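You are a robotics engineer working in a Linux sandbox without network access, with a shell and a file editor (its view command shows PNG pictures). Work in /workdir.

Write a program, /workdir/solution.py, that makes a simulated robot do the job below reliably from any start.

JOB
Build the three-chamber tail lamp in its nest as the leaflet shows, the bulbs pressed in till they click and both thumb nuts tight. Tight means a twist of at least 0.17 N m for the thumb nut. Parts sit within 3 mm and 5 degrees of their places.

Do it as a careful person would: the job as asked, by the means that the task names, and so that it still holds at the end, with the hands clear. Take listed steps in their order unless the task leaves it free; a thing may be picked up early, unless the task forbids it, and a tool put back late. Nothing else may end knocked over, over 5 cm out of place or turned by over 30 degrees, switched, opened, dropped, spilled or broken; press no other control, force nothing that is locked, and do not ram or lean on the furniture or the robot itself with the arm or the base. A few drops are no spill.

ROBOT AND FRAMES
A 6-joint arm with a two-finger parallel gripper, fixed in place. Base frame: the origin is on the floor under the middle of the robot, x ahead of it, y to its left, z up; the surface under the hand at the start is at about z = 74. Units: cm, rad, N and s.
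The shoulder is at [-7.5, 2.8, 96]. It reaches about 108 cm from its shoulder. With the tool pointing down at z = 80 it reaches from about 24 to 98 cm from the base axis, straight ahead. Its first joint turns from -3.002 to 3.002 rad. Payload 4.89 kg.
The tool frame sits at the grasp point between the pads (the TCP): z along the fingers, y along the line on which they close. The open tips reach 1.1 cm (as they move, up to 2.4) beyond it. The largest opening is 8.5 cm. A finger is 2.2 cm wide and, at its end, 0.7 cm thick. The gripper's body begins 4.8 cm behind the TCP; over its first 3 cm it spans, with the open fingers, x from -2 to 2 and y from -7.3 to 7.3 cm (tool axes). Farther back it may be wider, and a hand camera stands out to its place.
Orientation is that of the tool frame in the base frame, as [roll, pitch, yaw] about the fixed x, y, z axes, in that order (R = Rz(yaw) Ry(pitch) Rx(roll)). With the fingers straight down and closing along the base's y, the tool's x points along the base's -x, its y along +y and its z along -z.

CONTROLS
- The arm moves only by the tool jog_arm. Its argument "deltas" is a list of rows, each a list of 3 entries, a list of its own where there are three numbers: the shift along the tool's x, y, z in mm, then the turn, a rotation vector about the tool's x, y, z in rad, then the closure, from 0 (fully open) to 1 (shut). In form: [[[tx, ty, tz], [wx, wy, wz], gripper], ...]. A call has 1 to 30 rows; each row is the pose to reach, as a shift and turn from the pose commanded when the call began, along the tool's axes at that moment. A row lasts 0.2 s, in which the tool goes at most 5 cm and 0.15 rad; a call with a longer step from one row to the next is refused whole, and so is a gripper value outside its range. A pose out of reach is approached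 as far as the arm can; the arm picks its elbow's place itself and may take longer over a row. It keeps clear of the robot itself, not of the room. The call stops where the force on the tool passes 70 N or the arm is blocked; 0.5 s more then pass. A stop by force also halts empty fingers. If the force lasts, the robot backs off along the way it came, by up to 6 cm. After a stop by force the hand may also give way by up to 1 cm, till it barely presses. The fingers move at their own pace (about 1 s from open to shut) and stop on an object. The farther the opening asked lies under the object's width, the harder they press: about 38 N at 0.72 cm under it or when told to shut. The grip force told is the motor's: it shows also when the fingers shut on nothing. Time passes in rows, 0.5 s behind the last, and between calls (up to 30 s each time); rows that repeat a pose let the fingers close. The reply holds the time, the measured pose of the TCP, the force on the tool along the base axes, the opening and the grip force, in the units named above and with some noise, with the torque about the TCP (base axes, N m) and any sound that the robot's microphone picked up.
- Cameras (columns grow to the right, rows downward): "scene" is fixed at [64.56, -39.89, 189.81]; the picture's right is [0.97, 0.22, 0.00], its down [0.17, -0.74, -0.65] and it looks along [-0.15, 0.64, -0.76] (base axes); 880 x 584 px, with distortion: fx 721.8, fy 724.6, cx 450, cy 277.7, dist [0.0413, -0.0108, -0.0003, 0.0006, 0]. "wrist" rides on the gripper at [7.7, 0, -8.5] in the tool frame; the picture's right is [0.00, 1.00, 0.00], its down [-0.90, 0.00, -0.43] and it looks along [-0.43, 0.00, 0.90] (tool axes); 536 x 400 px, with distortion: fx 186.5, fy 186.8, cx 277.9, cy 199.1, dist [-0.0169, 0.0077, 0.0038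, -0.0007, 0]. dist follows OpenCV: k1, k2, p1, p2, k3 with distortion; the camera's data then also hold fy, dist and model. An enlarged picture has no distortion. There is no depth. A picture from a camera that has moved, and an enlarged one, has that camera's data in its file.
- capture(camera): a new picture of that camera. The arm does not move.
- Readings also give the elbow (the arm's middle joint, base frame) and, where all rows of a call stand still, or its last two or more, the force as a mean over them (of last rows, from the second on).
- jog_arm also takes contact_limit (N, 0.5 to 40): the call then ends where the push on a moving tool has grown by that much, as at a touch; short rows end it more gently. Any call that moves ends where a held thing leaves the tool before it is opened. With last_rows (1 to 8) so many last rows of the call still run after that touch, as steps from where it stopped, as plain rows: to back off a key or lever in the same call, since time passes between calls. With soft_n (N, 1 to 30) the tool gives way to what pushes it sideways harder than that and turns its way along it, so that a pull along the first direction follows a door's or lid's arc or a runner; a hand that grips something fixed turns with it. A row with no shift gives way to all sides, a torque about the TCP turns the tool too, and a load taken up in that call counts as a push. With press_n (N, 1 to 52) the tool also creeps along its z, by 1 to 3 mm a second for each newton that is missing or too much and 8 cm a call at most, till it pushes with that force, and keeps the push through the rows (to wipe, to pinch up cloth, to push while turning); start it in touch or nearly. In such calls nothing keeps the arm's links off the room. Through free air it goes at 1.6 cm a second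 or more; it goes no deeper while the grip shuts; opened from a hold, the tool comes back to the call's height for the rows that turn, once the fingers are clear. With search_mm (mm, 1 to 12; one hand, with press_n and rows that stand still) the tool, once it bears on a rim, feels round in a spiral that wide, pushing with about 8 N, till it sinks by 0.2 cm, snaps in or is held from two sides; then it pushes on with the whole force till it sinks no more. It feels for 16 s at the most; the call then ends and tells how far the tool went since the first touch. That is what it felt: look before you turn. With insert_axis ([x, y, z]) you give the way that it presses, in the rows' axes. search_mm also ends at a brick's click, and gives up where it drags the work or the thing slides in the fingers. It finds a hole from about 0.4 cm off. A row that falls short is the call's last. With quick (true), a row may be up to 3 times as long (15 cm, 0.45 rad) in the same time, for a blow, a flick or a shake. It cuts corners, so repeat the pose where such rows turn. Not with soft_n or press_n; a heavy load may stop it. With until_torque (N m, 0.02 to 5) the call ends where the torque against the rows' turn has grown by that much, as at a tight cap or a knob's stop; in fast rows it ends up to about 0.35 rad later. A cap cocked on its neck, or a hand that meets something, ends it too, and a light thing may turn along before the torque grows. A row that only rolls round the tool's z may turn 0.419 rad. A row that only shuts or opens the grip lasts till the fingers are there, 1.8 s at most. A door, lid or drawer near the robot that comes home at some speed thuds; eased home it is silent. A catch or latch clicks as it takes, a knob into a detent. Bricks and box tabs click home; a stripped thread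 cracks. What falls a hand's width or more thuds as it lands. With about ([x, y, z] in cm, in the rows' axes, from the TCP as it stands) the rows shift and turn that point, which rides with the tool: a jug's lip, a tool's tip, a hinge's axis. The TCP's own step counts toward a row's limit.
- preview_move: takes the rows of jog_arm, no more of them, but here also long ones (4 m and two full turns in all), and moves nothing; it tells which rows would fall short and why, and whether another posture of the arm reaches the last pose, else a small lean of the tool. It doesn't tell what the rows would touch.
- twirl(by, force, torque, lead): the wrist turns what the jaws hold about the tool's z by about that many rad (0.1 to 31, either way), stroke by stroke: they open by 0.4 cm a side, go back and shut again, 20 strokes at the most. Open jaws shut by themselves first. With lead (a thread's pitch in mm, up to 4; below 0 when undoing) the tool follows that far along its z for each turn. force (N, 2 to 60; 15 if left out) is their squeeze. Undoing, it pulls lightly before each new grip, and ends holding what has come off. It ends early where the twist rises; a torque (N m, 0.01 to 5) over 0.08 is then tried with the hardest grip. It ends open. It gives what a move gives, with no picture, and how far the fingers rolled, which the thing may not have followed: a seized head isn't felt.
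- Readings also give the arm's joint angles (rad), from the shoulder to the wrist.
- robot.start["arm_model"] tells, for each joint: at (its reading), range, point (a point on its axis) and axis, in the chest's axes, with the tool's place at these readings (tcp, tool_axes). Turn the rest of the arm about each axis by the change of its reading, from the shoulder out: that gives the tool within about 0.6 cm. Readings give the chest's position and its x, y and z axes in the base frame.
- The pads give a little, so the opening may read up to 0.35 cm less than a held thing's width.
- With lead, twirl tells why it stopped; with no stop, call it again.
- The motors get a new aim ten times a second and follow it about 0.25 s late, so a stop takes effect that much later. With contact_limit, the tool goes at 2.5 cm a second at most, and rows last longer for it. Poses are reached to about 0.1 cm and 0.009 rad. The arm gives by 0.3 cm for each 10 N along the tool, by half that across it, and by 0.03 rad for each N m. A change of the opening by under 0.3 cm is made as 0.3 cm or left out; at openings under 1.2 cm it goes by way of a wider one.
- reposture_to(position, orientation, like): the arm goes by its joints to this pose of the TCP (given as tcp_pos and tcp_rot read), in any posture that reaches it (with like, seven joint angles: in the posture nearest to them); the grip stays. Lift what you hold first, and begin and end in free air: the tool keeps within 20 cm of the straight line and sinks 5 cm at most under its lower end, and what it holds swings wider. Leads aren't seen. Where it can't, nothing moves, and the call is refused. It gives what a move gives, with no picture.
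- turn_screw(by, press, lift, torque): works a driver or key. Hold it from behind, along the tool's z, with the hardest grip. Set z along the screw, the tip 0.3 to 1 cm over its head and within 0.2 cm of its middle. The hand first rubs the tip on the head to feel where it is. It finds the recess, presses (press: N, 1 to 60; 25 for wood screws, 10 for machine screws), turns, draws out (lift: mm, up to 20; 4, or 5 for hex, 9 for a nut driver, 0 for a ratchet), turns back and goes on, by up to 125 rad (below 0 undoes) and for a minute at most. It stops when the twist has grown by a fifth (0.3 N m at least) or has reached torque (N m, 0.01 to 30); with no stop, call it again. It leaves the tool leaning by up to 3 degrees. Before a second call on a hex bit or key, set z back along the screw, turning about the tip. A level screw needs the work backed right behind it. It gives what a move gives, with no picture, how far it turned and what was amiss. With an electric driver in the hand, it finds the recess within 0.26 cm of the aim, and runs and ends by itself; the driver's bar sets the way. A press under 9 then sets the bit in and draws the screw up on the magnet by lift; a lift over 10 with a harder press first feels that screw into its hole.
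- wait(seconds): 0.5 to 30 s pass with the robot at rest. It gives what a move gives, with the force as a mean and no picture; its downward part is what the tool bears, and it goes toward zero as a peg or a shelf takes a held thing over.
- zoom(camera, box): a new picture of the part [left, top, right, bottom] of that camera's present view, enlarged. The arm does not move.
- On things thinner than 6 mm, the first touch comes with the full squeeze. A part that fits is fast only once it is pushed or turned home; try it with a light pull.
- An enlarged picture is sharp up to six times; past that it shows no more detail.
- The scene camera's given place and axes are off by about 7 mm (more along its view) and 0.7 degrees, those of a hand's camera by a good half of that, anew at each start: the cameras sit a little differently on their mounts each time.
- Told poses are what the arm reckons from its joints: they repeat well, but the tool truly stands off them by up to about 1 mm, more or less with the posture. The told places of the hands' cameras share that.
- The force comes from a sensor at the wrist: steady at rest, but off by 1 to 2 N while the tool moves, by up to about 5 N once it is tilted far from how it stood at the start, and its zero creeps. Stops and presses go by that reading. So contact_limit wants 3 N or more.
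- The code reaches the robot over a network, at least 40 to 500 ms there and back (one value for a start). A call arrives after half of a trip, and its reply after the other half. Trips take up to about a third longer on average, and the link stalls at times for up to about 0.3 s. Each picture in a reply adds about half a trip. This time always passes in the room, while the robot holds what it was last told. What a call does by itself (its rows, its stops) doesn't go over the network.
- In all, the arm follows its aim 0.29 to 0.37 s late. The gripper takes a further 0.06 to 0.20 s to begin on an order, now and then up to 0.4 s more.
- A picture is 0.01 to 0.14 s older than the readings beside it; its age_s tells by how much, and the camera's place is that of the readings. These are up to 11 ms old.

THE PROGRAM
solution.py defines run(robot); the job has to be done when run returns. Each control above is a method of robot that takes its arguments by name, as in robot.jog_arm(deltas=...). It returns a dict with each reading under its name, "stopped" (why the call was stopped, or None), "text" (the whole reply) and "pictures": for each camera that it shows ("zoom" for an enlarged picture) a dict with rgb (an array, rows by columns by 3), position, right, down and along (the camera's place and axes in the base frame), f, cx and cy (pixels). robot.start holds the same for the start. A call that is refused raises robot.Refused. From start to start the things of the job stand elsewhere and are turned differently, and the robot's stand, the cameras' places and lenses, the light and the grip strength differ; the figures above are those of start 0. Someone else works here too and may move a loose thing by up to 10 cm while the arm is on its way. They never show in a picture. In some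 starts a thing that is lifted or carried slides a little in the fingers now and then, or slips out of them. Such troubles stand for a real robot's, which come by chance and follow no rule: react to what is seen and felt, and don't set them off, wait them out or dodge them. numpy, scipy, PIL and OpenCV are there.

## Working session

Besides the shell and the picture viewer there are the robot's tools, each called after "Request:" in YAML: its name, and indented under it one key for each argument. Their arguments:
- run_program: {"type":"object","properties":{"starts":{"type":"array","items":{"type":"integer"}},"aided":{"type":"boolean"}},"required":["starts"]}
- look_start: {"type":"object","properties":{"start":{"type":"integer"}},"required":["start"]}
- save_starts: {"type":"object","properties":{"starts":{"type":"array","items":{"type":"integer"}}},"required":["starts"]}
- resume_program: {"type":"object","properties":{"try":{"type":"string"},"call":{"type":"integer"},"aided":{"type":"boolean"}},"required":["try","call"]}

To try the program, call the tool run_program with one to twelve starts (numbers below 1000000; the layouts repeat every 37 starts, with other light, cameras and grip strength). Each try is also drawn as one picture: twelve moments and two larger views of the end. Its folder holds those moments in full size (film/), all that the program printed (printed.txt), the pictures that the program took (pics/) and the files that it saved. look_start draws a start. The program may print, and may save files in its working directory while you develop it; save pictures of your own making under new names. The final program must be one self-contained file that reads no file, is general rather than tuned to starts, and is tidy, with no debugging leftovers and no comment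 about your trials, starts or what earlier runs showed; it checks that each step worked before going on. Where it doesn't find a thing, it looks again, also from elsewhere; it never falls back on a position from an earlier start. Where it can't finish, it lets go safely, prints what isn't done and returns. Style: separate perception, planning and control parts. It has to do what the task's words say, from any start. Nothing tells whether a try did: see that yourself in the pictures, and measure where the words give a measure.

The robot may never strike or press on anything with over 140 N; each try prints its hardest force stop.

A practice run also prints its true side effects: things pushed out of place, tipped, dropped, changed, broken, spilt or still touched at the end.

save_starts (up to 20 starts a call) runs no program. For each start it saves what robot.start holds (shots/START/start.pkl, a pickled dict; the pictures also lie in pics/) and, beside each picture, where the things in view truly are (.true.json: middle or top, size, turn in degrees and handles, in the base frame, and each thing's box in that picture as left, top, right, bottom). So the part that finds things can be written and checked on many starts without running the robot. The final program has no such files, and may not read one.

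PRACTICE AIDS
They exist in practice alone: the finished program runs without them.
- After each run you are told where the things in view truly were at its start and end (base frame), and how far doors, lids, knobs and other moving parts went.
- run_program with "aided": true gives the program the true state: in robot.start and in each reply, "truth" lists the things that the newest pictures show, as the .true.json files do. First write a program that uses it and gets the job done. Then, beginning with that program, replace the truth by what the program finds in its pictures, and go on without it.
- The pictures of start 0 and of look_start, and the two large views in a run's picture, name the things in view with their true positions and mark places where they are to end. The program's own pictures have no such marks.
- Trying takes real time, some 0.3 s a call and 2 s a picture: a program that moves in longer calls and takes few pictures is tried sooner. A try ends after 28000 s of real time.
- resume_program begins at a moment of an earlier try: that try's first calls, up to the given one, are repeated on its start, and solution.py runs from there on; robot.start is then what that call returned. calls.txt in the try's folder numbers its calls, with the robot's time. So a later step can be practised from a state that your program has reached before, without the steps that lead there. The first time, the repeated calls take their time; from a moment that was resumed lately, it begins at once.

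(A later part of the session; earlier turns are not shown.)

```bash
cd /workdir; ls; ls runs | tail -20; ls runs/012_start4; cat dev/r_x.py; cat runs/012_start4/log.txt | cut -c1-260 | head -80
```

```text
build.py
dev
pics
runs
shots
solution.py
src
start0
002_start0
003_start7
004_start7
005_start13
005_start5
006_start0
006_start1
006_start13
006_start2
006_start3
006_start4
006_start6
006_start9
007_start4
008_start4
009_start4
010_start4
011_start4
012_start4
calls.txt
film
film.png
log.txt
ov001_side.jpg
ov002_side.jpg
pics
printed.txt
solution.py
def run(robot):
    work = restore(robot)
    arm = work.arm
    g = [t for t in work.things if t.kind == "gasket"][0]
    g.pose = work.on_nest(0, 0, 3.3); g.fitted = True
    f = heading(work.nest.pose[:3, 1])
    def looks():
        vs = []
        for x, sl in ((-10, 1.25), (10, 1.25), (0, 1.25)):
            p = work.on_nest(x, 0, 2.7)[:3, 3]
            pose = viewpoint(p, 22, f + np.pi, 0.9, -0.55) if 0 else viewpoint(p, 20, f, sl, -0.1)
            work.travel(pose, viewpoint(p, 24, f, 1.1, 0.0), viewpoint(p, 24, f, 0.9, 0.2))
            vs.append(work.cameras.close_up(p + box_corners((-3, 3), (-3, 3), (0,))))
        show("side", vs, [])
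    looks()
    arm.asked_opening = 0
    top = work.on_nest(3, 0, 3.7)[:3, 3] + UP * tip_reach(0)
    work.travel(make_pose(top + UP * 4, hand_down(f)))
    arm.grip(0)
    arm.feel(make_pose(top - UP * 1.2, hand_down(f)), 3, 0.1)
    dbg("touch", arm.pose[2, 3] - top[2])
    for force in (3, 6, 10, 16, 24):
        arm.press(force, -UP)
        dbg("pressed", force, arm.pose[2, 3] - top[2])
    arm.shift(UP * 5)
    looks()
    work.cameras.scene()
  #1 t410.5 jog_a9  [39.91, 61.16, 82.54] F [-0.8, 0.5, 0.4] T [-0.13, -0.04, -0.08] w 0.0 28.9
  #3 t413.6 jog_a8  [53.92, 46.99, 82.57] F [-0.8, 1.1, 0.3] T [-0.2, -0.04, -0.12] w 0.0 28.6
  #5 t416.1 jog_a5  [46.95, 54.17, 82.62] F [-0.7, 0.6, -0.6] T [-0.07, -0.13, -0.08] w 0.0 29.0
  > ov001_side.jpg
  #7 t419.4 jog_a8  [54.37, 57.42, 85.2] F [-0.2, -0.6, -0.1] T [0.1, -0.07, 0.01] w 0.0 28.9
  #8 t421.0 jog_a3  [54.37, 57.42, 85.21] F [-0.4, -0.7, -0.1] T [0.1, -0.1, 0.02] w 0.0 29.2 mean force: [-0.15, -0.79, -0.25]
  #9 t426.8 jog_a29 {'contact_limit': 3} [54.45, 57.29, 81.03] F [0.4, -0.6, 0.7] T [0.09, 0.04, 0.01] w 0.0 28.9 stopped in row 25: the force on the tool changed by as much as was asked; the commanded pose now lies on the row's line, as far along as the tool 
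touch -0.12160272548938167
  #10 t429.3 jog_a8 {'press_n': 3} [54.47, 57.31, 80.8] F [0.1, -0.6, 3.4] T [0.06, 0.02, 0.02] w 0.0 28.7 mean force: [0.11, -0.48, 2.19]
pressed 3 -0.35160272548938565
  #11 t431.9 jog_a8 {'press_n': 6} [54.47, 57.32, 80.76] F [-0.3, -0.9, 5.5] T [0.04, 0.04, 0.0] w 0.0 29.4 mean force: [-0.47, -0.93, 5.51]
pressed 6 -0.3916027254893777
  #12 t434.4 jog_a8 {'press_n': 10} [54.5, 57.32, 80.57] F [-0.7, -1.0, 10.3] T [-0.02, 0.11, -0.06] w 0.0 28.8 mean force: [-0.92, -1.27, 8.89]
pressed 10 -0.5816027254893896
  #13 t437.0 jog_a8 {'press_n': 16} [54.49, 57.34, 80.28] F [-2.4, -2.8, 17.4] T [0.02, 0.13, -0.04] w 0.0 28.8 mean force: [-1.8, -2.25, 14.05]
pressed 16 -0.8716027254893817
  #14 t439.5 jog_a8 {'press_n': 24} [54.5, 57.34, 80.27] F [-3.9, -4.0, 23.6] T [0.0, 0.17, -0.06] w 0.0 25.9 mean force: [-3.74, -4.1, 22.91]
pressed 24 -0.8816027254893868
  #15 t441.5 jog_a5  [54.44, 57.32, 84.04] F [0.4, -0.7, 0.2] T [0.12, 0.02, 0.0] w 0.0 28.8
  #16 t444.0 jog_a8  [39.96, 61.24, 82.62] F [-0.2, 0.2, -0.2] T [-0.05, -0.03, -0.03] w 0.0 28.9
  #18 t447.2 jog_a8  [53.95, 46.98, 82.45] F [-0.6, 0.9, 0.6] T [-0.19, 0.0, -0.11] w 0.0 28.9
  #20 t449.7 jog_a5  [46.83, 54.06, 82.57] F [-0.5, 1.0, 0.5] T [-0.19, -0.02, -0.11] w 0.0 28.8
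  > ov002_side.jpg
```

```bash
cd /workdir; wc -l src/*.py; cat src/a_base.py src/e_ctl.py
```

```text
  311 src/a_base.py
  226 src/b_see.py
  301 src/c_find.py
  189 src/d_plan.py
  177 src/d_plan2.py
  127 src/e_ctl.py
  193 src/f_job.py
  129 src/g_handle.py
   94 src/h_build.py
  121 src/z_dev.py
 1868 total
"""Builds the three-chamber tail lamp in its nest.

Order of the leaflet: reflector, three bulbs, gasket, three lenses, bezel, two thumb nuts.
Parts of this file: geometry, part models, perception, planning, control, the job.
Lengths are in cm, angles in rad, poses are 4 x 4 matrices in the robot's base frame.
"""
import functools
import itertools
from dataclasses import dataclass, field

import cv2
import numpy as np
from scipy import ndimage
from scipy.optimize import least_squares
from scipy.spatial import ConvexHull
from scipy.spatial.transform import Rotation

# ======================================================================================
# Geometry
# ======================================================================================

UP = np.array([0.0, 0.0, 1.0])


def turn(vector):
    return Rotation.from_rotvec(vector).as_matrix()


def turn_vector(matrix):
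    return Rotation.from_matrix(matrix).as_rotvec()


def rot_x(angle):
    return turn([angle, 0, 0])


def rot_y(angle):
    return turn([0, angle, 0])


def rot_z(angle):
    return turn([0, 0, angle])


def make_pose(position=(0, 0, 0), rotation=None):
    pose = np.eye(4)
    pose[:3, 3] = position
    if rotation is not None:
        pose[:3, :3] = rotation
    return pose


def spun(rotation):
    return make_pose(rotation=rotation)


def shifted(pose, offset):
    """The pose moved along the base axes."""
    return make_pose(pose[:3, 3] + offset, pose[:3, :3])


def inverse(pose):
    return make_pose(-pose[:3, :3].T @ pose[:3, 3], pose[:3, :3].T)


def carry(pose, points):
    return np.asarray(points, float) @ pose[:3, :3].T + pose[:3, 3]


def unit(vector):
    return vector / (np.linalg.norm(vector, axis=-1, keepdims=True) + 1e-12)


def heading(vector):
    return float(np.arctan2(vector[1], vector[0]))


def level(angle):
    return np.array([np.cos(angle), np.sin(angle), 0.0])


def wrap(angle, period=2 * np.pi):
    return (angle + period / 2) % period - period / 2


def angle_between(a, b):
    return float(np.arccos(np.clip(unit(a) @ unit(b), -1, 1)))


def flat_distance(a, b):
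    return float(np.linalg.norm((np.asarray(a) - b)[:2]))


def swing(a, b):
    """The shortest rotation that takes direction a to direction b."""
    axis = np.cross(a, b)
    if np.linalg.norm(axis) < 1e-9:
        axis = np.cross(a, [0.6, 0.8, 0.01])
    return turn(unit(axis) * angle_between(a, b))


class Solid:
    """A convex body, kept as its corners and its bounding planes."""

    def __init__(self, corners, planes=None):
        self.corners = np.asarray(corners, float)
        if planes is None:
            planes = np.unique(np.round(ConvexHull(self.corners).equations, 5), axis=0)
        self.planes = planes
        self.middle = (self.corners.max(0) + self.corners.min(0)) / 2
        self.radius = float(np.linalg.norm(self.corners - self.middle, axis=1).max())

    def at(self, pose):
        normals = self.planes[:, :3] @ pose[:3, :3].T
        return Solid(carry(pose, self.corners), np.c_[normals, self.planes[:, 3] - normals @ pose[:3, 3]])

    def distance(self, points):
        """A lower bound of the distance to the body; below zero inside."""
        return (points @ self.planes[:, :3].T + self.planes[:, 3]).max(-1)

    def hides(self, eye, points, margin=0.0):
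        """Which points lie behind the body (grown by margin) as seen from the eye."""
        rays = points - eye
        room = margin - self.planes[:, 3] - self.planes[:, :3] @ eye
        slope = rays @ self.planes[:, :3].T
        slope[np.abs(slope) < 1e-9] = 1e-9
        enter = np.where(slope < 0, room / slope, 0.0).max(1)
        leave = np.where(slope > 0, room / slope, np.inf).min(1)
        return (enter < leave) & (enter < 1 - 0.03 / np.linalg.norm(rays, axis=1))


def box_corners(x, y, z):
    return np.array(list(itertools.product(x, y, z)), float)


def box(x, y, z):
    return Solid(box_corners(x, y, z))


def ring(radius, z, x=0.0, count=32):
    angle = np.arange(count) * 2 * np.pi / count
    return np.c_[x + radius * np.cos(angle), radius * np.sin(angle), np.full(count, z)]


def lathe(profile, x=0.0, count=32):
    """A round body from (height, radius) pairs."""
    return Solid(np.vstack([ring(radius, z, x, count) for z, radius in profile]))


def slab(length, width, z, corner):
    """A plate with rounded corners."""
    centres = box_corners((corner - length / 2, length / 2 - corner), (corner - width / 2, width / 2 - corner), z)
    return Solid((centres[:, None] + ring(corner, 0, count=12)).reshape(-1, 3))


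def circle_edge(radius, z, x=0.0, side=0, count=36):
    """Samples of a level circle: points, tangents, and the half that shows (1 far, -1 near, 0 both)."""
    points = ring(radius, z, x, count)
    return np.c_[points, np.cross(UP, ring(1, 0, count=count)), np.full(count, side)]


def line_edge(start, end, count):
    start, end = np.array(start, float), np.array(end, float)
    share = (np.arange(count)[:, None] + 0.75) / (count + 0.5)
    return np.c_[start + (end - start) * share, np.tile(unit(end - start), (count, 1)), np.zeros(count)]


def frame_edge(x, y, z, counts):
    corners = [(x[0], y[0], z), (x[1], y[0], z), (x[1], y[1], z), (x[0], y[1], z)]
    return np.vstack([line_edge(corners[i], corners[(i + 1) % 4], counts[i % 2]) for i in range(4)])


# ======================================================================================
# Part models
# ======================================================================================

TABLE_Z = 74.0
CHAMBERS = {"orange": -6.0, "red": 0.0, "white": 6.0}
STUDS = (-11.8, 11.8)
# Heights over the nest's plate.
NEST_THICKNESS = 1.0
POCKET_FLOOR = 1.9
HOUSING_TOP = 2.2
SOCKET_TOP = 2.78
GASKET_TOP = 2.6
COLLAR_TOP = 2.9
BEZEL_TOP = 3.7
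STUD_TOP = 4.9
# A bulb's origin is the middle of its glass; x runs along its blade's width, z to its dome.
BULB_SHOULDER = 1.4
BLADE_LENGTH = 0.8
BULB_CROWN = 1.3
NUT_HEIGHT = 1.7
REST_HEIGHT = 1.4
THREAD_PITCH_MM = 1.0


@dataclass
class Shape:
    """What the camera can match (outlines of solids, drawn edges) and what the hand must avoid."""
    solids: list
    edges: np.ndarray = field(default_factory=lambda: np.zeros((0, 7)))
    bulk: list = None

    def __post_init__(self):
        self.bulk = self.bulk or self.solids
        self.corners = np.vstack([solid.corners for solid in self.bulk])
        self.radius = float(np.linalg.norm(self.corners, axis=1).max())


def holed_plate(thickness, big, small):
    holes = [(x, big, 40) for x in CHAMBERS.values()] + [(x, small, 14) for x in STUDS]
    edges = [circle_edge(r, thickness, x, -1, n) for x, r, n in holes]
    edges += [circle_edge(r, 0, x, 1, n) for x, r, n in holes[:3]]
    return Shape([slab(26, 5.6, (0, thickness), 0.6)], np.vstack(edges))


def nest_shape(bare):
    """The nest with the housing; the sockets and the pocket show only while it is bare."""
    solids = [box((-15.95, 15.95), (-5.13, 5.13), (-NEST_THICKNESS + 0.05, 0)),
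              box((-13, 13), (-2.8, 2.8), (0, HOUSING_TOP - 0.03))]
    solids += [lathe([(COLLAR_TOP, 0.295), (STUD_TOP - 0.08, 0.295), (STUD_TOP, 0.24)], x, 16) for x in STUDS]
    blocks = [box((x - 1.3, x + 1.3), (side * 2.85, side * 3.65), (0, 1.4))
              for x in (-10.2, 0, 10.2) for side in (-1, 1)]
    blocks += [box((side * 13.05, side * 14.05), (-1.5, 1.5), (0, 1.4)) for side in (-1, 1)]
    collars = [lathe([(HOUSING_TOP, 0.6), (COLLAR_TOP, 0.6)], x, 12) for x in STUDS]
    sockets = [lathe([(POCKET_FLOOR, 1.0), (SOCKET_TOP - 0.1, 1.0), (SOCKET_TOP, 0.9)], x) for x in CHAMBERS.values()]
    edges = [frame_edge((x - 2.2, x + 2.2), (-5.0, -4.0), 0.02, (4, 3)) for x in (-6, 0)]
    return Shape(solids + (sockets if bare else []), np.vstack(edges), solids + blocks + collars + sockets)


def leaflet_shape():
    """The stand of the leaflet; its origin is the middle of its front foot."""
    return Shape([Solid([(x, y, z) for x in (-21.2, 21.2) for y, z in ((0, 0), (14.7, 26.7), (20, 0))])])


SHAPES = {
    "nest": nest_shape(False),
    "bare nest": nest_shape(True),
    "leaflet": leaflet_shape(),
    "reflector": Shape([slab(16.4, 4.4, (0, 0.2), 0.4)]
                       + [lathe([(0.2, 1.85), (1.48, 1.85), (1.6, 1.75)], x) for x in CHAMBERS.values()]),
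    "gasket": holed_plate(0.4, 1.97, 0.68),
    "bezel": holed_plate(0.8, 2.33, 0.36),
    "lens": Shape([lathe([(0, 2.55), (0.3, 2.55)], count=48),
                   lathe([(0.3, 2.25), (2.97, 2.25), (3.39, 1.95), (3.6, 0.8)], count=48)]),
    "nut": Shape([lathe([(0, 0.78), (0.5, 0.78)]), lathe([(0.5, 1.17), (NUT_HEIGHT, 1.17)])],
                 circle_edge(0.32, NUT_HEIGHT + 0.01, count=12)),
    "bulb": Shape([box((-0.69, 0.69), (-0.187, 0.187), (-BULB_SHOULDER - BLADE_LENGTH + 0.02, -BULB_SHOULDER)),
                   lathe([(-BULB_SHOULDER, 0.905), (-0.95, 0.905)], count=24),
                   lathe([(-0.95, 0.77), (-0.6, 1.0), (0.6, 1.0), (0.96, 0.9), (1.23, 0.63), (BULB_CROWN, 0.15)],
                         count=24)]),
    "rack": Shape([box((-7.5, 7.5), (-2, 2), (0, 1.17))]
                  + [lathe([(1.17, 1.0), (1.9, 1.0), (2.0, 0.9)], x, 24) for x in (-5, 0, 5)]),
    "rest": Shape([box((-10.1, 10.1), (-1.3, 1.3), (0, 1.0))]
                  + [box((x - 0.6, x + 0.6), (-3.6, 3.6), (0, 1.4)) for x in (-9.5, 9.5)]),
}


@dataclass(eq=False)
class Thing:
    kind: str
    pose: np.ndarray
    colour: str = ""
    support: float = 0.0
    fitted: bool = False

    @property
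    def shape(self):
        return SHAPES[self.kind]

    @property
    def position(self):
        return self.pose[:3, 3]

    @property
    def name(self):
        return f"{self.colour} {self.kind}".strip()

    def bulk(self):
        return [solid.at(self.pose) for solid in self.shape.bulk]


FULL_OPENING = 8.5
PAD_HALF_WIDTH = 1.1
CAMERA_IN_TOOL = make_pose((7.7, 0, -8.5), np.c_[[0, 1, 0], [-0.9035, 0, -0.4286], [-0.4286, 0, 0.9035]])


def tip_reach(opening):
    """How far the fingertips stand beyond the TCP; they swing on links of 5.7 cm."""
    return float(np.sqrt(5.715 ** 2 - (3.76 - (FULL_OPENING - opening) / 2) ** 2) - 3.28)


def hand_solids(opening):
    """The fingers (pad, back and links of each), the palm, the body, the camera and the rear box."""
    tip, half = tip_reach(opening), opening / 2
    solids = []
    for side in (-1, 1):
        pad = box_corners((-PAD_HALF_WIDTH, PAD_HALF_WIDTH), (half, half + 0.72), (tip - 3.75, tip))
        back = np.vstack([box_corners((-0.8, 0.8), (half + 0.5, half + 0.75), (tip - 0.1,)),
                          box_corners((-0.8, 0.8), (half + 0.5, half + 1.4), (tip - 0.9, tip - 3.75))])
        links = np.vstack([box_corners((-1.5, 1.5), (half + 0.3, half + 2.6), (tip - 3.6,)),
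                           box_corners((-2, 2), (half + 0.3, half + 3.0), (tip - 5.0,)),
                           box_corners((-2, 2), (1.0, 6.2 + 0.13 * opening), (-7.0 + 0.2 * opening, -8.5))])
        solids += [Solid(corners * (1, side, 1)) for corners in (pad, back, links)]
    solids += [box((-2, 2), (-4, 4), (-9, -4.8)), lathe([(-8, 3.0), (-9.3, 3.9), (-19, 3.9)], count=12),
               box((-1.3, 1.3), (-1.3, 1.3), (-2.7, -0.1)).at(CAMERA_IN_TOOL),
               box((-5.5, -3.0), (-1.7, 1.7), (-12.2, -7.7))]
    return solids


# ======================================================================================
# Control
# ======================================================================================

class Setback(Exception):
    """A step did not work out; it may be tried again."""


class Arm:
    """Moves the tool to poses in the base frame and keeps the newest readings."""
    MAX_ROWS = 30

    def __init__(self, robot):
        self.robot = robot
        self.asked_opening = FULL_OPENING
        self.note(robot.start)

    def note(self, reading):
        self.reading = reading
        self.pose = make_pose(reading["tcp_pos"], Rotation.from_euler("xyz", reading["tcp_rot"]).as_matrix())

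    @property
    def opening(self):
        return float(np.clip(self.reading["grip_width"], 0, FULL_OPENING))

    @property
    def force(self):
        return np.array(self.reading["ft_force"], float)

    @property
    def clicked(self):
        return any(sound in self.reading["text"].partition("heard")[2] for sound in ("snap", "click"))

    def jog(self, poses, **options):
        """One call through the poses; tells why it stopped, or None."""
        here = inverse(self.pose)
        closure = float(np.clip(1 - self.asked_opening / FULL_OPENING, 0, 1))
        steps = [here @ pose for pose in poses]
        rows = [[(10 * step[:3, 3]).tolist(), turn_vector(step[:3, :3]).tolist(), closure] for step in steps]
        self.note(self.robot.jog_arm(deltas=rows, **options))
        return self.reading["stopped"]

    def follow(self, poses):
        """Goes along a way through free air."""
        for first in range(0, len(poses), self.MAX_ROWS):
            stop = self.jog(poses[first:first + self.MAX_ROWS])
            if stop:
                raise Setback(f"the move was stopped: {stop}")

    def line(self, goal, step=1.5):
        turning = np.linalg.norm(turn_vector(self.pose[:3, :3].T @ goal[:3, :3]))
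        count = max(np.linalg.norm(goal[:3, 3] - self.pose[:3, 3]) / step, turning / 0.1, 1)
        return straight(self.pose, goal, int(np.ceil(count)))

    def move(self, goal, step=1.5):
        self.follow(self.line(goal, step) + [goal])

    def shift(self, offset, step=1.5):
        self.move(shifted(self.pose, offset), step)

    def settle(self, goal):
        """Moves to the goal; the joints stick and slip, so a miss to the side is worth another try or two."""
        self.move(goal)
        for _ in range(3):
            if flat_distance(self.pose[:3, 3], goal[:3, 3]) < 0.05:
                break
            self.jog(straight(self.pose, goal, 3)[1:2] * 2)

    def feel(self, goal, limit, step=0.3):
        """Goes straight to the goal unless something pushes back by limit N; tells whether it was stopped."""
        step = max(step, np.linalg.norm(goal[:3, 3] - self.pose[:3, 3]) / (self.MAX_ROWS - 2))
        return bool(self.jog(self.line(goal, step) + [goal], contact_limit=limit))

    def press(self, force, direction, rows=8, **options):
        """Pushes along a direction of the base frame with this force."""
        axis = (self.pose[:3, :3].T @ direction).tolist()
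        return self.jog([self.pose] * rows, press_n=force, insert_axis=axis, **options)

    def grip(self, opening):
        self.asked_opening = float(np.clip(opening, 0, FULL_OPENING))
        self.jog([self.pose] * 3)

    def rest(self, seconds=0.5):
        self.note(self.robot.wait(seconds=seconds))

    def twirl(self, **options):
        self.note(self.robot.twirl(**options))
        self.asked_opening = self.opening


class Cameras:
    """Takes pictures. The hand camera's views carry the calibrated mount and the hand's own outline."""

    def __init__(self, robot, arm):
        self.robot, self.arm = robot, arm
        self.mount = np.eye(4)
        self.wide = View(robot.start["pictures"]["wrist"])
        self.tool_in_camera = inverse(self.wide.told) @ arm.pose

    def wrist(self, box=None):
        if box is None:
            picture = self.robot.capture(camera="wrist")["pictures"]["wrist"]
        else:
            picture = self.robot.zoom(camera="wrist", box=[int(round(edge)) for edge in box])["pictures"]["zoom"]
        view = View(picture, self.mount)
        view.tool = self.arm.pose = view.told @ self.tool_in_camera
        view.blockers = [solid.at(view.tool) for solid in hand_solids(self.arm.opening)[:7]]
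        return view

    def close_up(self, points, most=6.0):
        """An enlarged picture from the hand's camera that holds these points."""
        self.wide.pose = self.arm.pose @ CAMERA_IN_TOOL @ self.mount
        size = self.wide.size
        pixels = np.clip(self.wide.project(points), 0, size)
        half = size / 2 * np.clip(((np.ptp(pixels, axis=0) + 10) / size).max(), 1 / most, 1)
        middle = np.clip((pixels.min(0) + pixels.max(0)) / 2, half, size - half)
        return self.wrist(np.r_[middle - half, middle + half])

    def panorama(self):
        """Two enlarged pictures of the band over the fingers."""
        width, height = self.wide.size * 0.57
        return [self.wrist((left, 0, left + width, height)) for left in (0, self.wide.size[0] - width)]

    def scene(self):
        return View(self.robot.capture(camera="scene")["pictures"]["scene"])
```

View /workdir/runs/012_start4/ov001_side.jpg

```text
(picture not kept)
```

View /workdir/runs/012_start4/ov002_side.jpg

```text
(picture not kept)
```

```bash
cd /workdir; cat src/g_handle.py src/h_build.py src/f_job.py
```

```text
# ======================================================================================
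# The job: taking and setting down
# ======================================================================================

class Handler:
    """Takes parts from the bench, keeps track of them in the hand, and sets them down."""
    SQUEEZE = 0.5

    def __init__(self, work):
        self.work, self.arm = work, work.arm
        self.width = 0.0

    def planner(self, *ignored):
        return GraspPlanner(self.work.kinematics, self.work.obstacles(*ignored), self.work.table_z)

    def fetch(self, kind, colour, targets):
        """Finds a part and takes it so that it can go to one of the targets, shifting it first if need be."""
        for _ in range(3):
            thing = self.work.find(kind, colour)
            planner = self.planner(thing)
            grasp = planner.direct(thing, targets) or planner.any_grasp(thing)
            if grasp is None:
                raise Setback("there is no room for the fingers round it")
            self.pick(thing, grasp)
            if self.planner().landing(kind, self.work.hold, self.width, targets)[0] is not None and grasp.final:
                return thing
            self.park(targets)
        raise Setback("no hold was found from which it goes to its seat")

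    def pick(self, thing, grasp):
        work, arm = self.work, self.arm
        dbg("pick", thing.name, brief(grasp.pose), "open", grasp.opening, "final", grasp.final, "cost", grasp.cost)  #DEV
        arm.asked_opening = grasp.opening
        work.travel(shifted(grasp.pose, UP * GraspPlanner.LIFT))
        arm.grip(grasp.opening)
        view = work.close_up(thing)
        pose, support = fit_pose(thing.shape, [view], thing.pose, (0.2, 0.2, 0.02, 0.01, 0.01, 0.05), reach=0.3)
        dbg("pre-grasp", brief(pose), round(support, 2), "moved", pose[:3, 3] - thing.position)  #DEV
        show("pre " + thing.name, [view], [(thing.shape, pose)])  #DEV
        if support < 0.5 or flat_distance(pose[:3, 3], thing.position) > 0.4:
            raise Setback("it is no longer where it was seen")
        goal = pose @ inverse(thing.pose) @ grasp.pose
        goal = make_pose((*goal[:2, 3], grasp.pose[2, 3]),
                         rot_z(turn_vector(goal[:3, :3] @ grasp.pose[:3, :3].T)[2]) @ grasp.pose[:3, :3])
        thing.pose = pose
        arm.move(shifted(goal, UP * GraspPlanner.LIFT))
        if arm.feel(goal, 5, 0.25):
            if arm.pose[2, 3] > goal[2, 3] + 0.25:
                arm.shift(UP * GraspPlanner.LIFT)
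                raise Setback("the fingers met something on their way down")
            arm.shift(UP * 0.15)
        arm.grip(grasp.width - self.SQUEEZE)
        self.width = grasp.width
        if not self.gripping():
            self.let_go()
            raise Setback("the fingers closed on nothing")
        work.held, work.hold = thing, inverse(goal) @ thing.pose
        work.hold[(0, 2), 3] = (inverse(arm.pose) @ thing.pose)[(0, 2), 3]
        arm.shift(UP * GraspPlanner.LIFT, 0.9)
        self.inspect()

    def gripping(self):
        return self.width - self.SQUEEZE + 0.1 < self.arm.opening < self.width + 0.3

    def inspect(self):
        """Measures how the held part sits in the fingers."""
        work, thing = self.work, self.work.held
        if not self.gripping():
            raise Setback("it has slipped out of the fingers")
        thing.pose = self.arm.pose @ work.hold
        view = work.close_up(thing)
        tool = view.tool
        thing.pose = tool @ work.hold
        dump(f"held{_shots[0] + 1}", (thing, view, work.nest))  #DEV
        pose, support = fit_held(thing, view, tool)
        change = inverse(tool) @ pose @ inverse(work.hold)  #DEV
        dbg("in hand", thing.name, round(support, 2), "shift", (inverse(tool) @ pose)[:3, 3] - work.hold[:3, 3], "turn", turn_vector(change[:3, :3]))  #DEV
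        show("held " + thing.name, [view], [(thing.shape, pose)])  #DEV
        if support < 0.45:
            raise Setback("it does not show in the fingers as it should")
        thing.pose, work.hold = pose, inverse(tool) @ pose

    def tool_for(self, pose, rise=0.0):
        """The tool's pose that holds the part this far over a pose."""
        return shifted(pose, UP * rise) @ inverse(self.work.hold)

    def height_over(self, target):
        return float((self.arm.pose @ self.work.hold)[2, 3] - target[2, 3])

    def hover(self, targets):
        """Carries the held part over the best of the targets and lines it up; returns that target."""
        kind = self.work.held.kind
        target = self.planner().landing(kind, self.work.hold, self.width, targets)[0]
        if target is None:
            raise Setback("it cannot be set down as it is held")
        self.work.travel(self.tool_for(target, HOVER_HEIGHTS[kind] + 0.5))
        self.inspect()
        self.arm.settle(self.tool_for(target, HOVER_HEIGHTS[kind]))
        return target

    def lower(self, target, limit, least=-0.15, step=0.15):
        """Lowers the held part till it touches; returns how far over the target it then is."""
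        self.arm.feel(self.tool_for(target, least), limit, step)
        dbg("lowered to", round(self.height_over(target), 3), "force", self.arm.force)  #DEV
        return self.height_over(target)

    def let_go(self):
        """Opens a little and rises clear of the part."""
        work, arm = self.work, self.arm
        if work.held:
            work.held.pose = arm.pose @ work.hold
        work.held = None
        arm.grip(min(max(arm.opening, self.width) + 2 * GraspPlanner.RELEASE_GAP, FULL_OPENING))
        arm.shift(UP * GraspPlanner.LIFT, 0.9)

    def park(self, targets):
        """Lays the held part on a free spot of the mat, from where it can be taken better."""
        work, thing = self.work, self.work.held
        spots = work.mat_points * (1, 1, 0) + UP * work.table_z
        easy = work.kinematics.points[0] + 62 * work.kinematics.outward(thing.position)
        spots = sorted(spots, key=lambda spot: flat_distance(spot, easy) + 0.3 * flat_distance(spot, thing.position))
        target = self.planner().parking(thing, work.hold, self.width, spots, targets)
        if target is None:
            raise Setback("there is no free spot on the mat")
        dbg("park", brief(target))  #DEV
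        self.lower(self.hover([target]), 4, least=-0.05)
        self.let_go()


# ======================================================================================
# The job: the lamp, step by step
# ======================================================================================

class Assembly:
    def __init__(self, work):
        self.work, self.arm = work, work.arm
        self.handler = Handler(work)

    def seat(self, kind, x):
        return self.work.on_nest(x, 0, SEAT_HEIGHTS[kind])

    def fit_plain(self, kind, colour, x):
        targets = seat_poses(kind, self.seat(kind, x))
        thing = self.handler.fetch(kind, colour, targets)
        target = self.handler.hover(targets)
        self.handler.lower(target, 5)
        self.handler.let_go()
        thing.pose, thing.fitted = target, True
        self.work.nest.kind = "nest"
        self.work.travel(*self.work.viewpoints(target[:3, 3], 20))
        view = self.work.close_up(thing)
        pose, support = fit_pose(thing.shape, [view], target, (0.3, 0.3, 0.1, 0.02, 0.02, 0.05))
        dbg("placed", brief(inverse(target) @ pose), support)
        show("placed", [view], [(thing.shape, pose)])

    def fit_bulb(self, colour, x):
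        targets = seat_poses("bulb", self.seat("bulb", x))
        thing = self.handler.fetch("bulb", colour, targets)
        target = self.handler.hover(targets)
        self.arm.settle(self.handler.tool_for(target, 1.1))
        self.handler.lower(target, 4, 0.3, 0.05)
        self.handler.let_go()
        thing.pose, thing.fitted = target, True
        self.arm.asked_opening = 0
        self.work.travel(make_pose(target[:3, 3] + UP * (BULB_CROWN + tip_reach(0) + 2.5), hand_down(heading(target[:3, 1]))),
                         make_pose(target[:3, 3] + UP * (BULB_CROWN + tip_reach(0) + 2.5), hand_down(heading(target[:3, 1]) + np.pi)))
        self.arm.grip(0)
        show("bulb stands", [self.work.close_up(thing)], [(thing.shape, target)])
        self.arm.feel(shifted(self.arm.pose, -2.5 * UP), 4, 0.1)
        dbg("touch at", self.arm.pose[2, 3] - (target[2, 3] + BULB_CROWN + tip_reach(0)))
        for force in (10, 20, 30, 40, 50):
            self.arm.press(force, -UP)
            dbg("pressed", force, self.arm.pose[2, 3] - (target[2, 3] + BULB_CROWN + tip_reach(0)), self.arm.clicked)
            if self.arm.clicked:
                break
        self.arm.shift(UP * 3)
        show("bulb pressed", [self.work.close_up(thing)], [(thing.shape, target)])

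    def fit_nut(self, x):
        targets = seat_poses("nut", self.seat("nut", x))
        thing = self.handler.fetch("nut", "", targets)
        target = self.handler.hover(targets)
        self.arm.settle(self.handler.tool_for(target, 1.5))
        self.handler.lower(target, 3, 0.6, 0.05)
        show("nut on", [self.work.cameras.close_up(target[:3, 3] + box_corners(*[(-3, 3)] * 3))], [(thing.shape, self.arm.pose @ self.work.hold)])
        for _ in range(5):
            self.arm.twirl(by=31, force=15, torque=0.25, lead=1)
            dbg("twirled", self.handler.height_over(target), self.arm.reading["text"][-300:])
            show("nut twirled", [self.work.cameras.close_up(target[:3, 3] + box_corners(*[(-3, 3)] * 3))], [(thing.shape, self.arm.pose @ self.work.hold)])
            if self.handler.height_over(target) < 0.15:
                break
        self.handler.let_go()
        thing.pose, thing.fitted = target, True


    def steps(self):
        yield self.fit_plain, "reflector", "", 0
        for colour, x in CHAMBERS.items():
            yield self.fit_bulb, "orange" if colour == "orange" else "clear", x
        yield self.fit_plain, "gasket", "", 0
        for colour, x in CHAMBERS.items():
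            yield self.fit_plain, "lens", colour, x
        yield self.fit_plain, "bezel", "", 0
        for x in STUDS:
            yield self.fit_nut, x


def prepare(robot):
    work = Workplace(robot)
    work.get_bearings()
    work.calibrate()
    work.survey(MAIN_STATIONS)
    return work


def run(robot):
    work = restore(robot) if RESUME else prepare(robot)
    job = Assembly(work)
    for index, (step, *arguments) in enumerate(job.steps()):
        if FIRST <= index <= LAST:
            checkpoint(work, index)
            step(*arguments)
    work.cameras.scene()
# ======================================================================================
# The job: getting to know the bench
# ======================================================================================

# Places over which to look at the bench: x and y in the nest's frame, and how the camera is turned.
MAIN_STATIONS = [(-38, -8, 0), (-36, 14, 0), (0, -8, 0), (0, 8, 0), (36, 14, 0), (38, -8, 0)]
SIDE_STATIONS = [(52, 6, 0.6), (40, 26, 0.6), (28, 24, 1.2), (16, 10, 0), (-16, 10, 0), (-28, 24, -1.2),
                 (-42, 24, -0.6), (-52, 2, -0.6), (-18, -14, 0), (18, -14, 0)]
LOOK_DISTANCES = {"reflector": 22, "bulb": 20, "gasket": 25, "lens": 22, "bezel": 25, "nut": 20}


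class Workplace:
    """The robot together with what it knows of the bench."""

    def __init__(self, robot):
        self.arm = Arm(robot)
        self.cameras = Cameras(robot, self.arm)
        self.kinematics = Kinematics(robot.start)
        self.router = Router(self.kinematics)
        self.first_view = View(robot.start["pictures"]["scene"])
        self.nest = None
        self.leaflet = None
        self.things = []
        self.clutter = []
        self.mat_points = np.zeros((0, 3))
        self.held = None
        self.hold = None

    @property
    def table_z(self):
        return self.nest.pose[2, 3] - NEST_THICKNESS if self.nest else TABLE_Z

    @property
    def load(self):
        return carry(self.hold, outer_points(self.held.kind)) if self.held else None

    def loose(self):
        return [thing for thing in self.things if not thing.fitted and thing is not self.held]

    def on_nest(self, x=0.0, y=0.0, z=0.0):
        return self.nest.pose @ make_pose((x, y, z))

    def obstacles(self, *ignored):
        things = [thing for thing in (self.nest, self.leaflet, *self.things)
                  if thing and thing is not self.held and thing not in ignored]
        return [solid for thing in things for solid in thing.bulk()] + self.clutter

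    def clearance(self, *ignored):
        return Clearance(self.obstacles(*ignored), self.table_z)

    def route(self, goal):
        opening = max(self.arm.opening, self.arm.asked_opening)
        return self.router.route(self.arm.pose, goal, self.clearance(), opening, self.load)

    def travel(self, *goals):
        """Goes to the first of the goals that has a clear way."""
        clearance = self.clearance()
        for goal, reachable in zip(goals, self.kinematics.reaches(goals)):
            if reachable and (len(goals) == 1 or clearance.of_hand([goal], self.arm.opening, self.load) > 1):
                way = self.route(goal)
                if way:
                    self.arm.follow(way)
                    return goal
        raise Setback("there is no clear way")

    def viewpoints(self, point, distance, facing=None, slant=0.0):
        """Poses from which to look at the point, the wanted one first."""
        outward = heading(self.kinematics.outward(point))
        facing = outward if facing is None else facing
        options = [(facing + swivel, slant + more, distance * farther)
                   for more, farther in ((0, 1), (0.2, 1), (0.4, 1.1), (0.6, 1.3), (0.8, 1.6))
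                   for swivel in (0, wrap(outward - facing), 0.5, -0.5, 1.0, -1.0)]
        return [viewpoint(point, reach, direction, lean) for direction, lean, reach in options]

    def first_looks(self):
        """Views in which to seek the nest: those of the start, then new ones from high over the robot's front."""
        yield self.first_view
        yield self.cameras.wide
        for direction in (0.0, -0.8, 0.8):
            self.travel(make_pose(50 * level(direction) + UP * (TABLE_Z + 36), hand_down(direction)))
            yield self.cameras.scene()
            yield self.cameras.wrist()

    def get_bearings(self):
        """Finds the nest and the leaflet roughly."""
        for view in self.first_looks():
            nest = find_nest(view, (50, 0), 85)
            leaflet = None if nest is None else find_leaflet([view], nest)
            if leaflet is not None:
                self.nest, self.leaflet = Thing("bare nest", nest), Thing("leaflet", leaflet)
                return
        raise Setback("the nest and its leaflet are not to be seen")

    def calibrate(self):
        """Finds the nest's exact pose and the true seat of the hand's camera, from views all round the nest."""
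        facing = heading(self.nest.pose[:3, 1])
        self.travel(*self.viewpoints(carry(self.nest.pose, (0, -2, 2)), 27, facing))
        rough = find_nest(self.cameras.wrist(), self.nest.position, 25)
        if rough is not None:
            self.leaflet.pose = rough @ inverse(self.nest.pose) @ self.leaflet.pose
            self.nest.pose = rough
        views = [self.cameras.close_up(carry(self.nest.pose, box_corners((-16, 16), (-5, 5), (0,))))]
        for swivel, distance, slant in ((-1.45, 19, 0.1), (-0.5, 15, 0.75), (0, 15, 0.1), (0.5, 15, 0.75),
                                        (1.45, 19, 0.1)):
            self.travel(*self.viewpoints(carry(self.nest.pose, (0, 0, 2)), distance, facing + swivel, slant))
            views.append(self.cameras.close_up(carry(self.nest.pose, box_corners((-9, 9), (-5, 5), (1,)))))
        mount, pose, support = calibrate_mount(views, self.nest.pose)
        dbg("mount", mount[:3, 3], turn_vector(mount[:3, :3]), brief(pose), support)  #DEV
        if support < 0.6:
            raise Setback("the views of the nest do not agree")
        self.cameras.mount, self.nest.pose = mount, pose

    def survey(self, stations):
        """Looks over the bench from stations given in the nest's frame."""
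        views = []
        for x, y, swivel in stations:
            try:
                self.travel(*self.viewpoints(self.on_nest(x, y)[:3, 3], 32, heading(self.nest.pose[:3, 1]) + swivel))
            except Setback:
                continue
            views += self.cameras.panorama()
        if not views:
            raise Setback("no place from which to look over the bench is in reach")
        leaflet = find_leaflet(views, self.nest.pose, self.leaflet.pose)
        if leaflet is not None:
            self.leaflet.pose = leaflet
        chart = self.refresh(views, self.on_nest(0, 5, 0.5), (68, 38))
        self.mat_points = np.vstack([self.mat_points, chart.points[~chart.grown(~chart.bench(), 4)][::37]])

    def refresh(self, views, frame, halves):
        """Brings the list of loose things and the clutter up to date with what the views show."""
        fixed = [self.nest, self.leaflet] + [thing for thing in self.things if thing.fitted]
        chart = Overhead(views, frame, halves, 0.2, [solid for thing in fixed for solid in thing.bulk()])
        for thing in self.loose():
            if chart.read(chart.valid, carry(thing.pose, outer_points(thing.kind))).mean() > 0.7:
                if not still_there(thing, best_views(views, thing.position)):
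                    dbg("   gone", thing.name, brief(thing.pose))  #DEV
                    self.things.remove(thing)
        found, clutter = find_things(chart, self.table_z, self.loose())
        self.things += found
        self.clutter = [solid for solid in self.clutter if chart.read(chart.valid, solid.middle[None]) < 0.5] + clutter
        dbg("   refresh: new", [(t.name, t.position.round(1), round(t.support, 2)) for t in found], len(self.clutter), "clutter")  #DEV
        return chart

    def look_round(self, point, distance):
        """Looks down on a place and takes stock of what lies round it."""
        self.travel(*self.viewpoints(point, distance))
        view = self.cameras.close_up(point + box_corners((-10, 10), (-10, 10), (0,)))
        self.refresh([view], make_pose((*point[:2], self.table_z + 1.5)), (24, 24))

    def find(self, kind, colour):
        """The loose part of this kind, freshly seen; it is sought ever more widely if it is not where it was."""
        def candidates():
            return sorted((thing for thing in self.loose() if (thing.kind, thing.colour) == (kind, colour)),
                          key=lambda thing: flat_distance(thing.position, self.nest.position) - 40 * thing.support)

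        for stations in (None, None, MAIN_STATIONS, SIDE_STATIONS, MAIN_STATIONS):
            if stations:
                self.survey(stations)
            for thing in candidates():
                self.look_round(thing.position, LOOK_DISTANCES[kind])
                if thing in self.things and self.locate(thing):
                    return thing
                self.look_round(thing.position, 36)
        raise Setback("it is not to be seen on the bench")

    def locate(self, thing):
        """Fixes the pose of the part under the camera; a part that does not bear this out is struck off."""
        views = [self.close_up(thing)]
        if thing.kind == "bulb":
            across = [heading(thing.pose[:3, 2]) + side for side in (-np.pi / 2, np.pi / 2)]
            across.sort(key=lambda facing: -level(facing) @ self.kinematics.outward(thing.position))
            self.travel(*self.viewpoints(thing.position, 16, across[0], 0.7))
            views.append(self.close_up(thing))
            thing.pose, thing.support = fit_lying_bulb(thing, views, self.table_z, views[0].blockers, True)
        else:
            thing.pose, thing.support = fit_level(thing.kind, views, thing.pose, 0.7)
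        dbg("located", thing.name, brief(thing.pose), round(thing.support, 2))  #DEV
        show("locate " + thing.name, views, [(thing.shape, thing.pose)])  #DEV
        if thing.support < 0.5:
            self.things.remove(thing)
        return thing in self.things

    def close_up(self, thing):
        """An enlarged view of a part; what else is known to stand in front of it is left out of any fit."""
        view = self.cameras.close_up(np.vstack([carry(thing.pose, thing.shape.corners),
                                                thing.position + box_corners(*[(-1.7, 1.7)] * 3)]))
        near = [other for other in (self.leaflet, *self.things) if other is not thing and other is not self.held]
        view.blockers += [solid for other in near if other.kind not in ("gasket", "bezel", "reflector")
                          for solid in other.bulk()]
        return view
```

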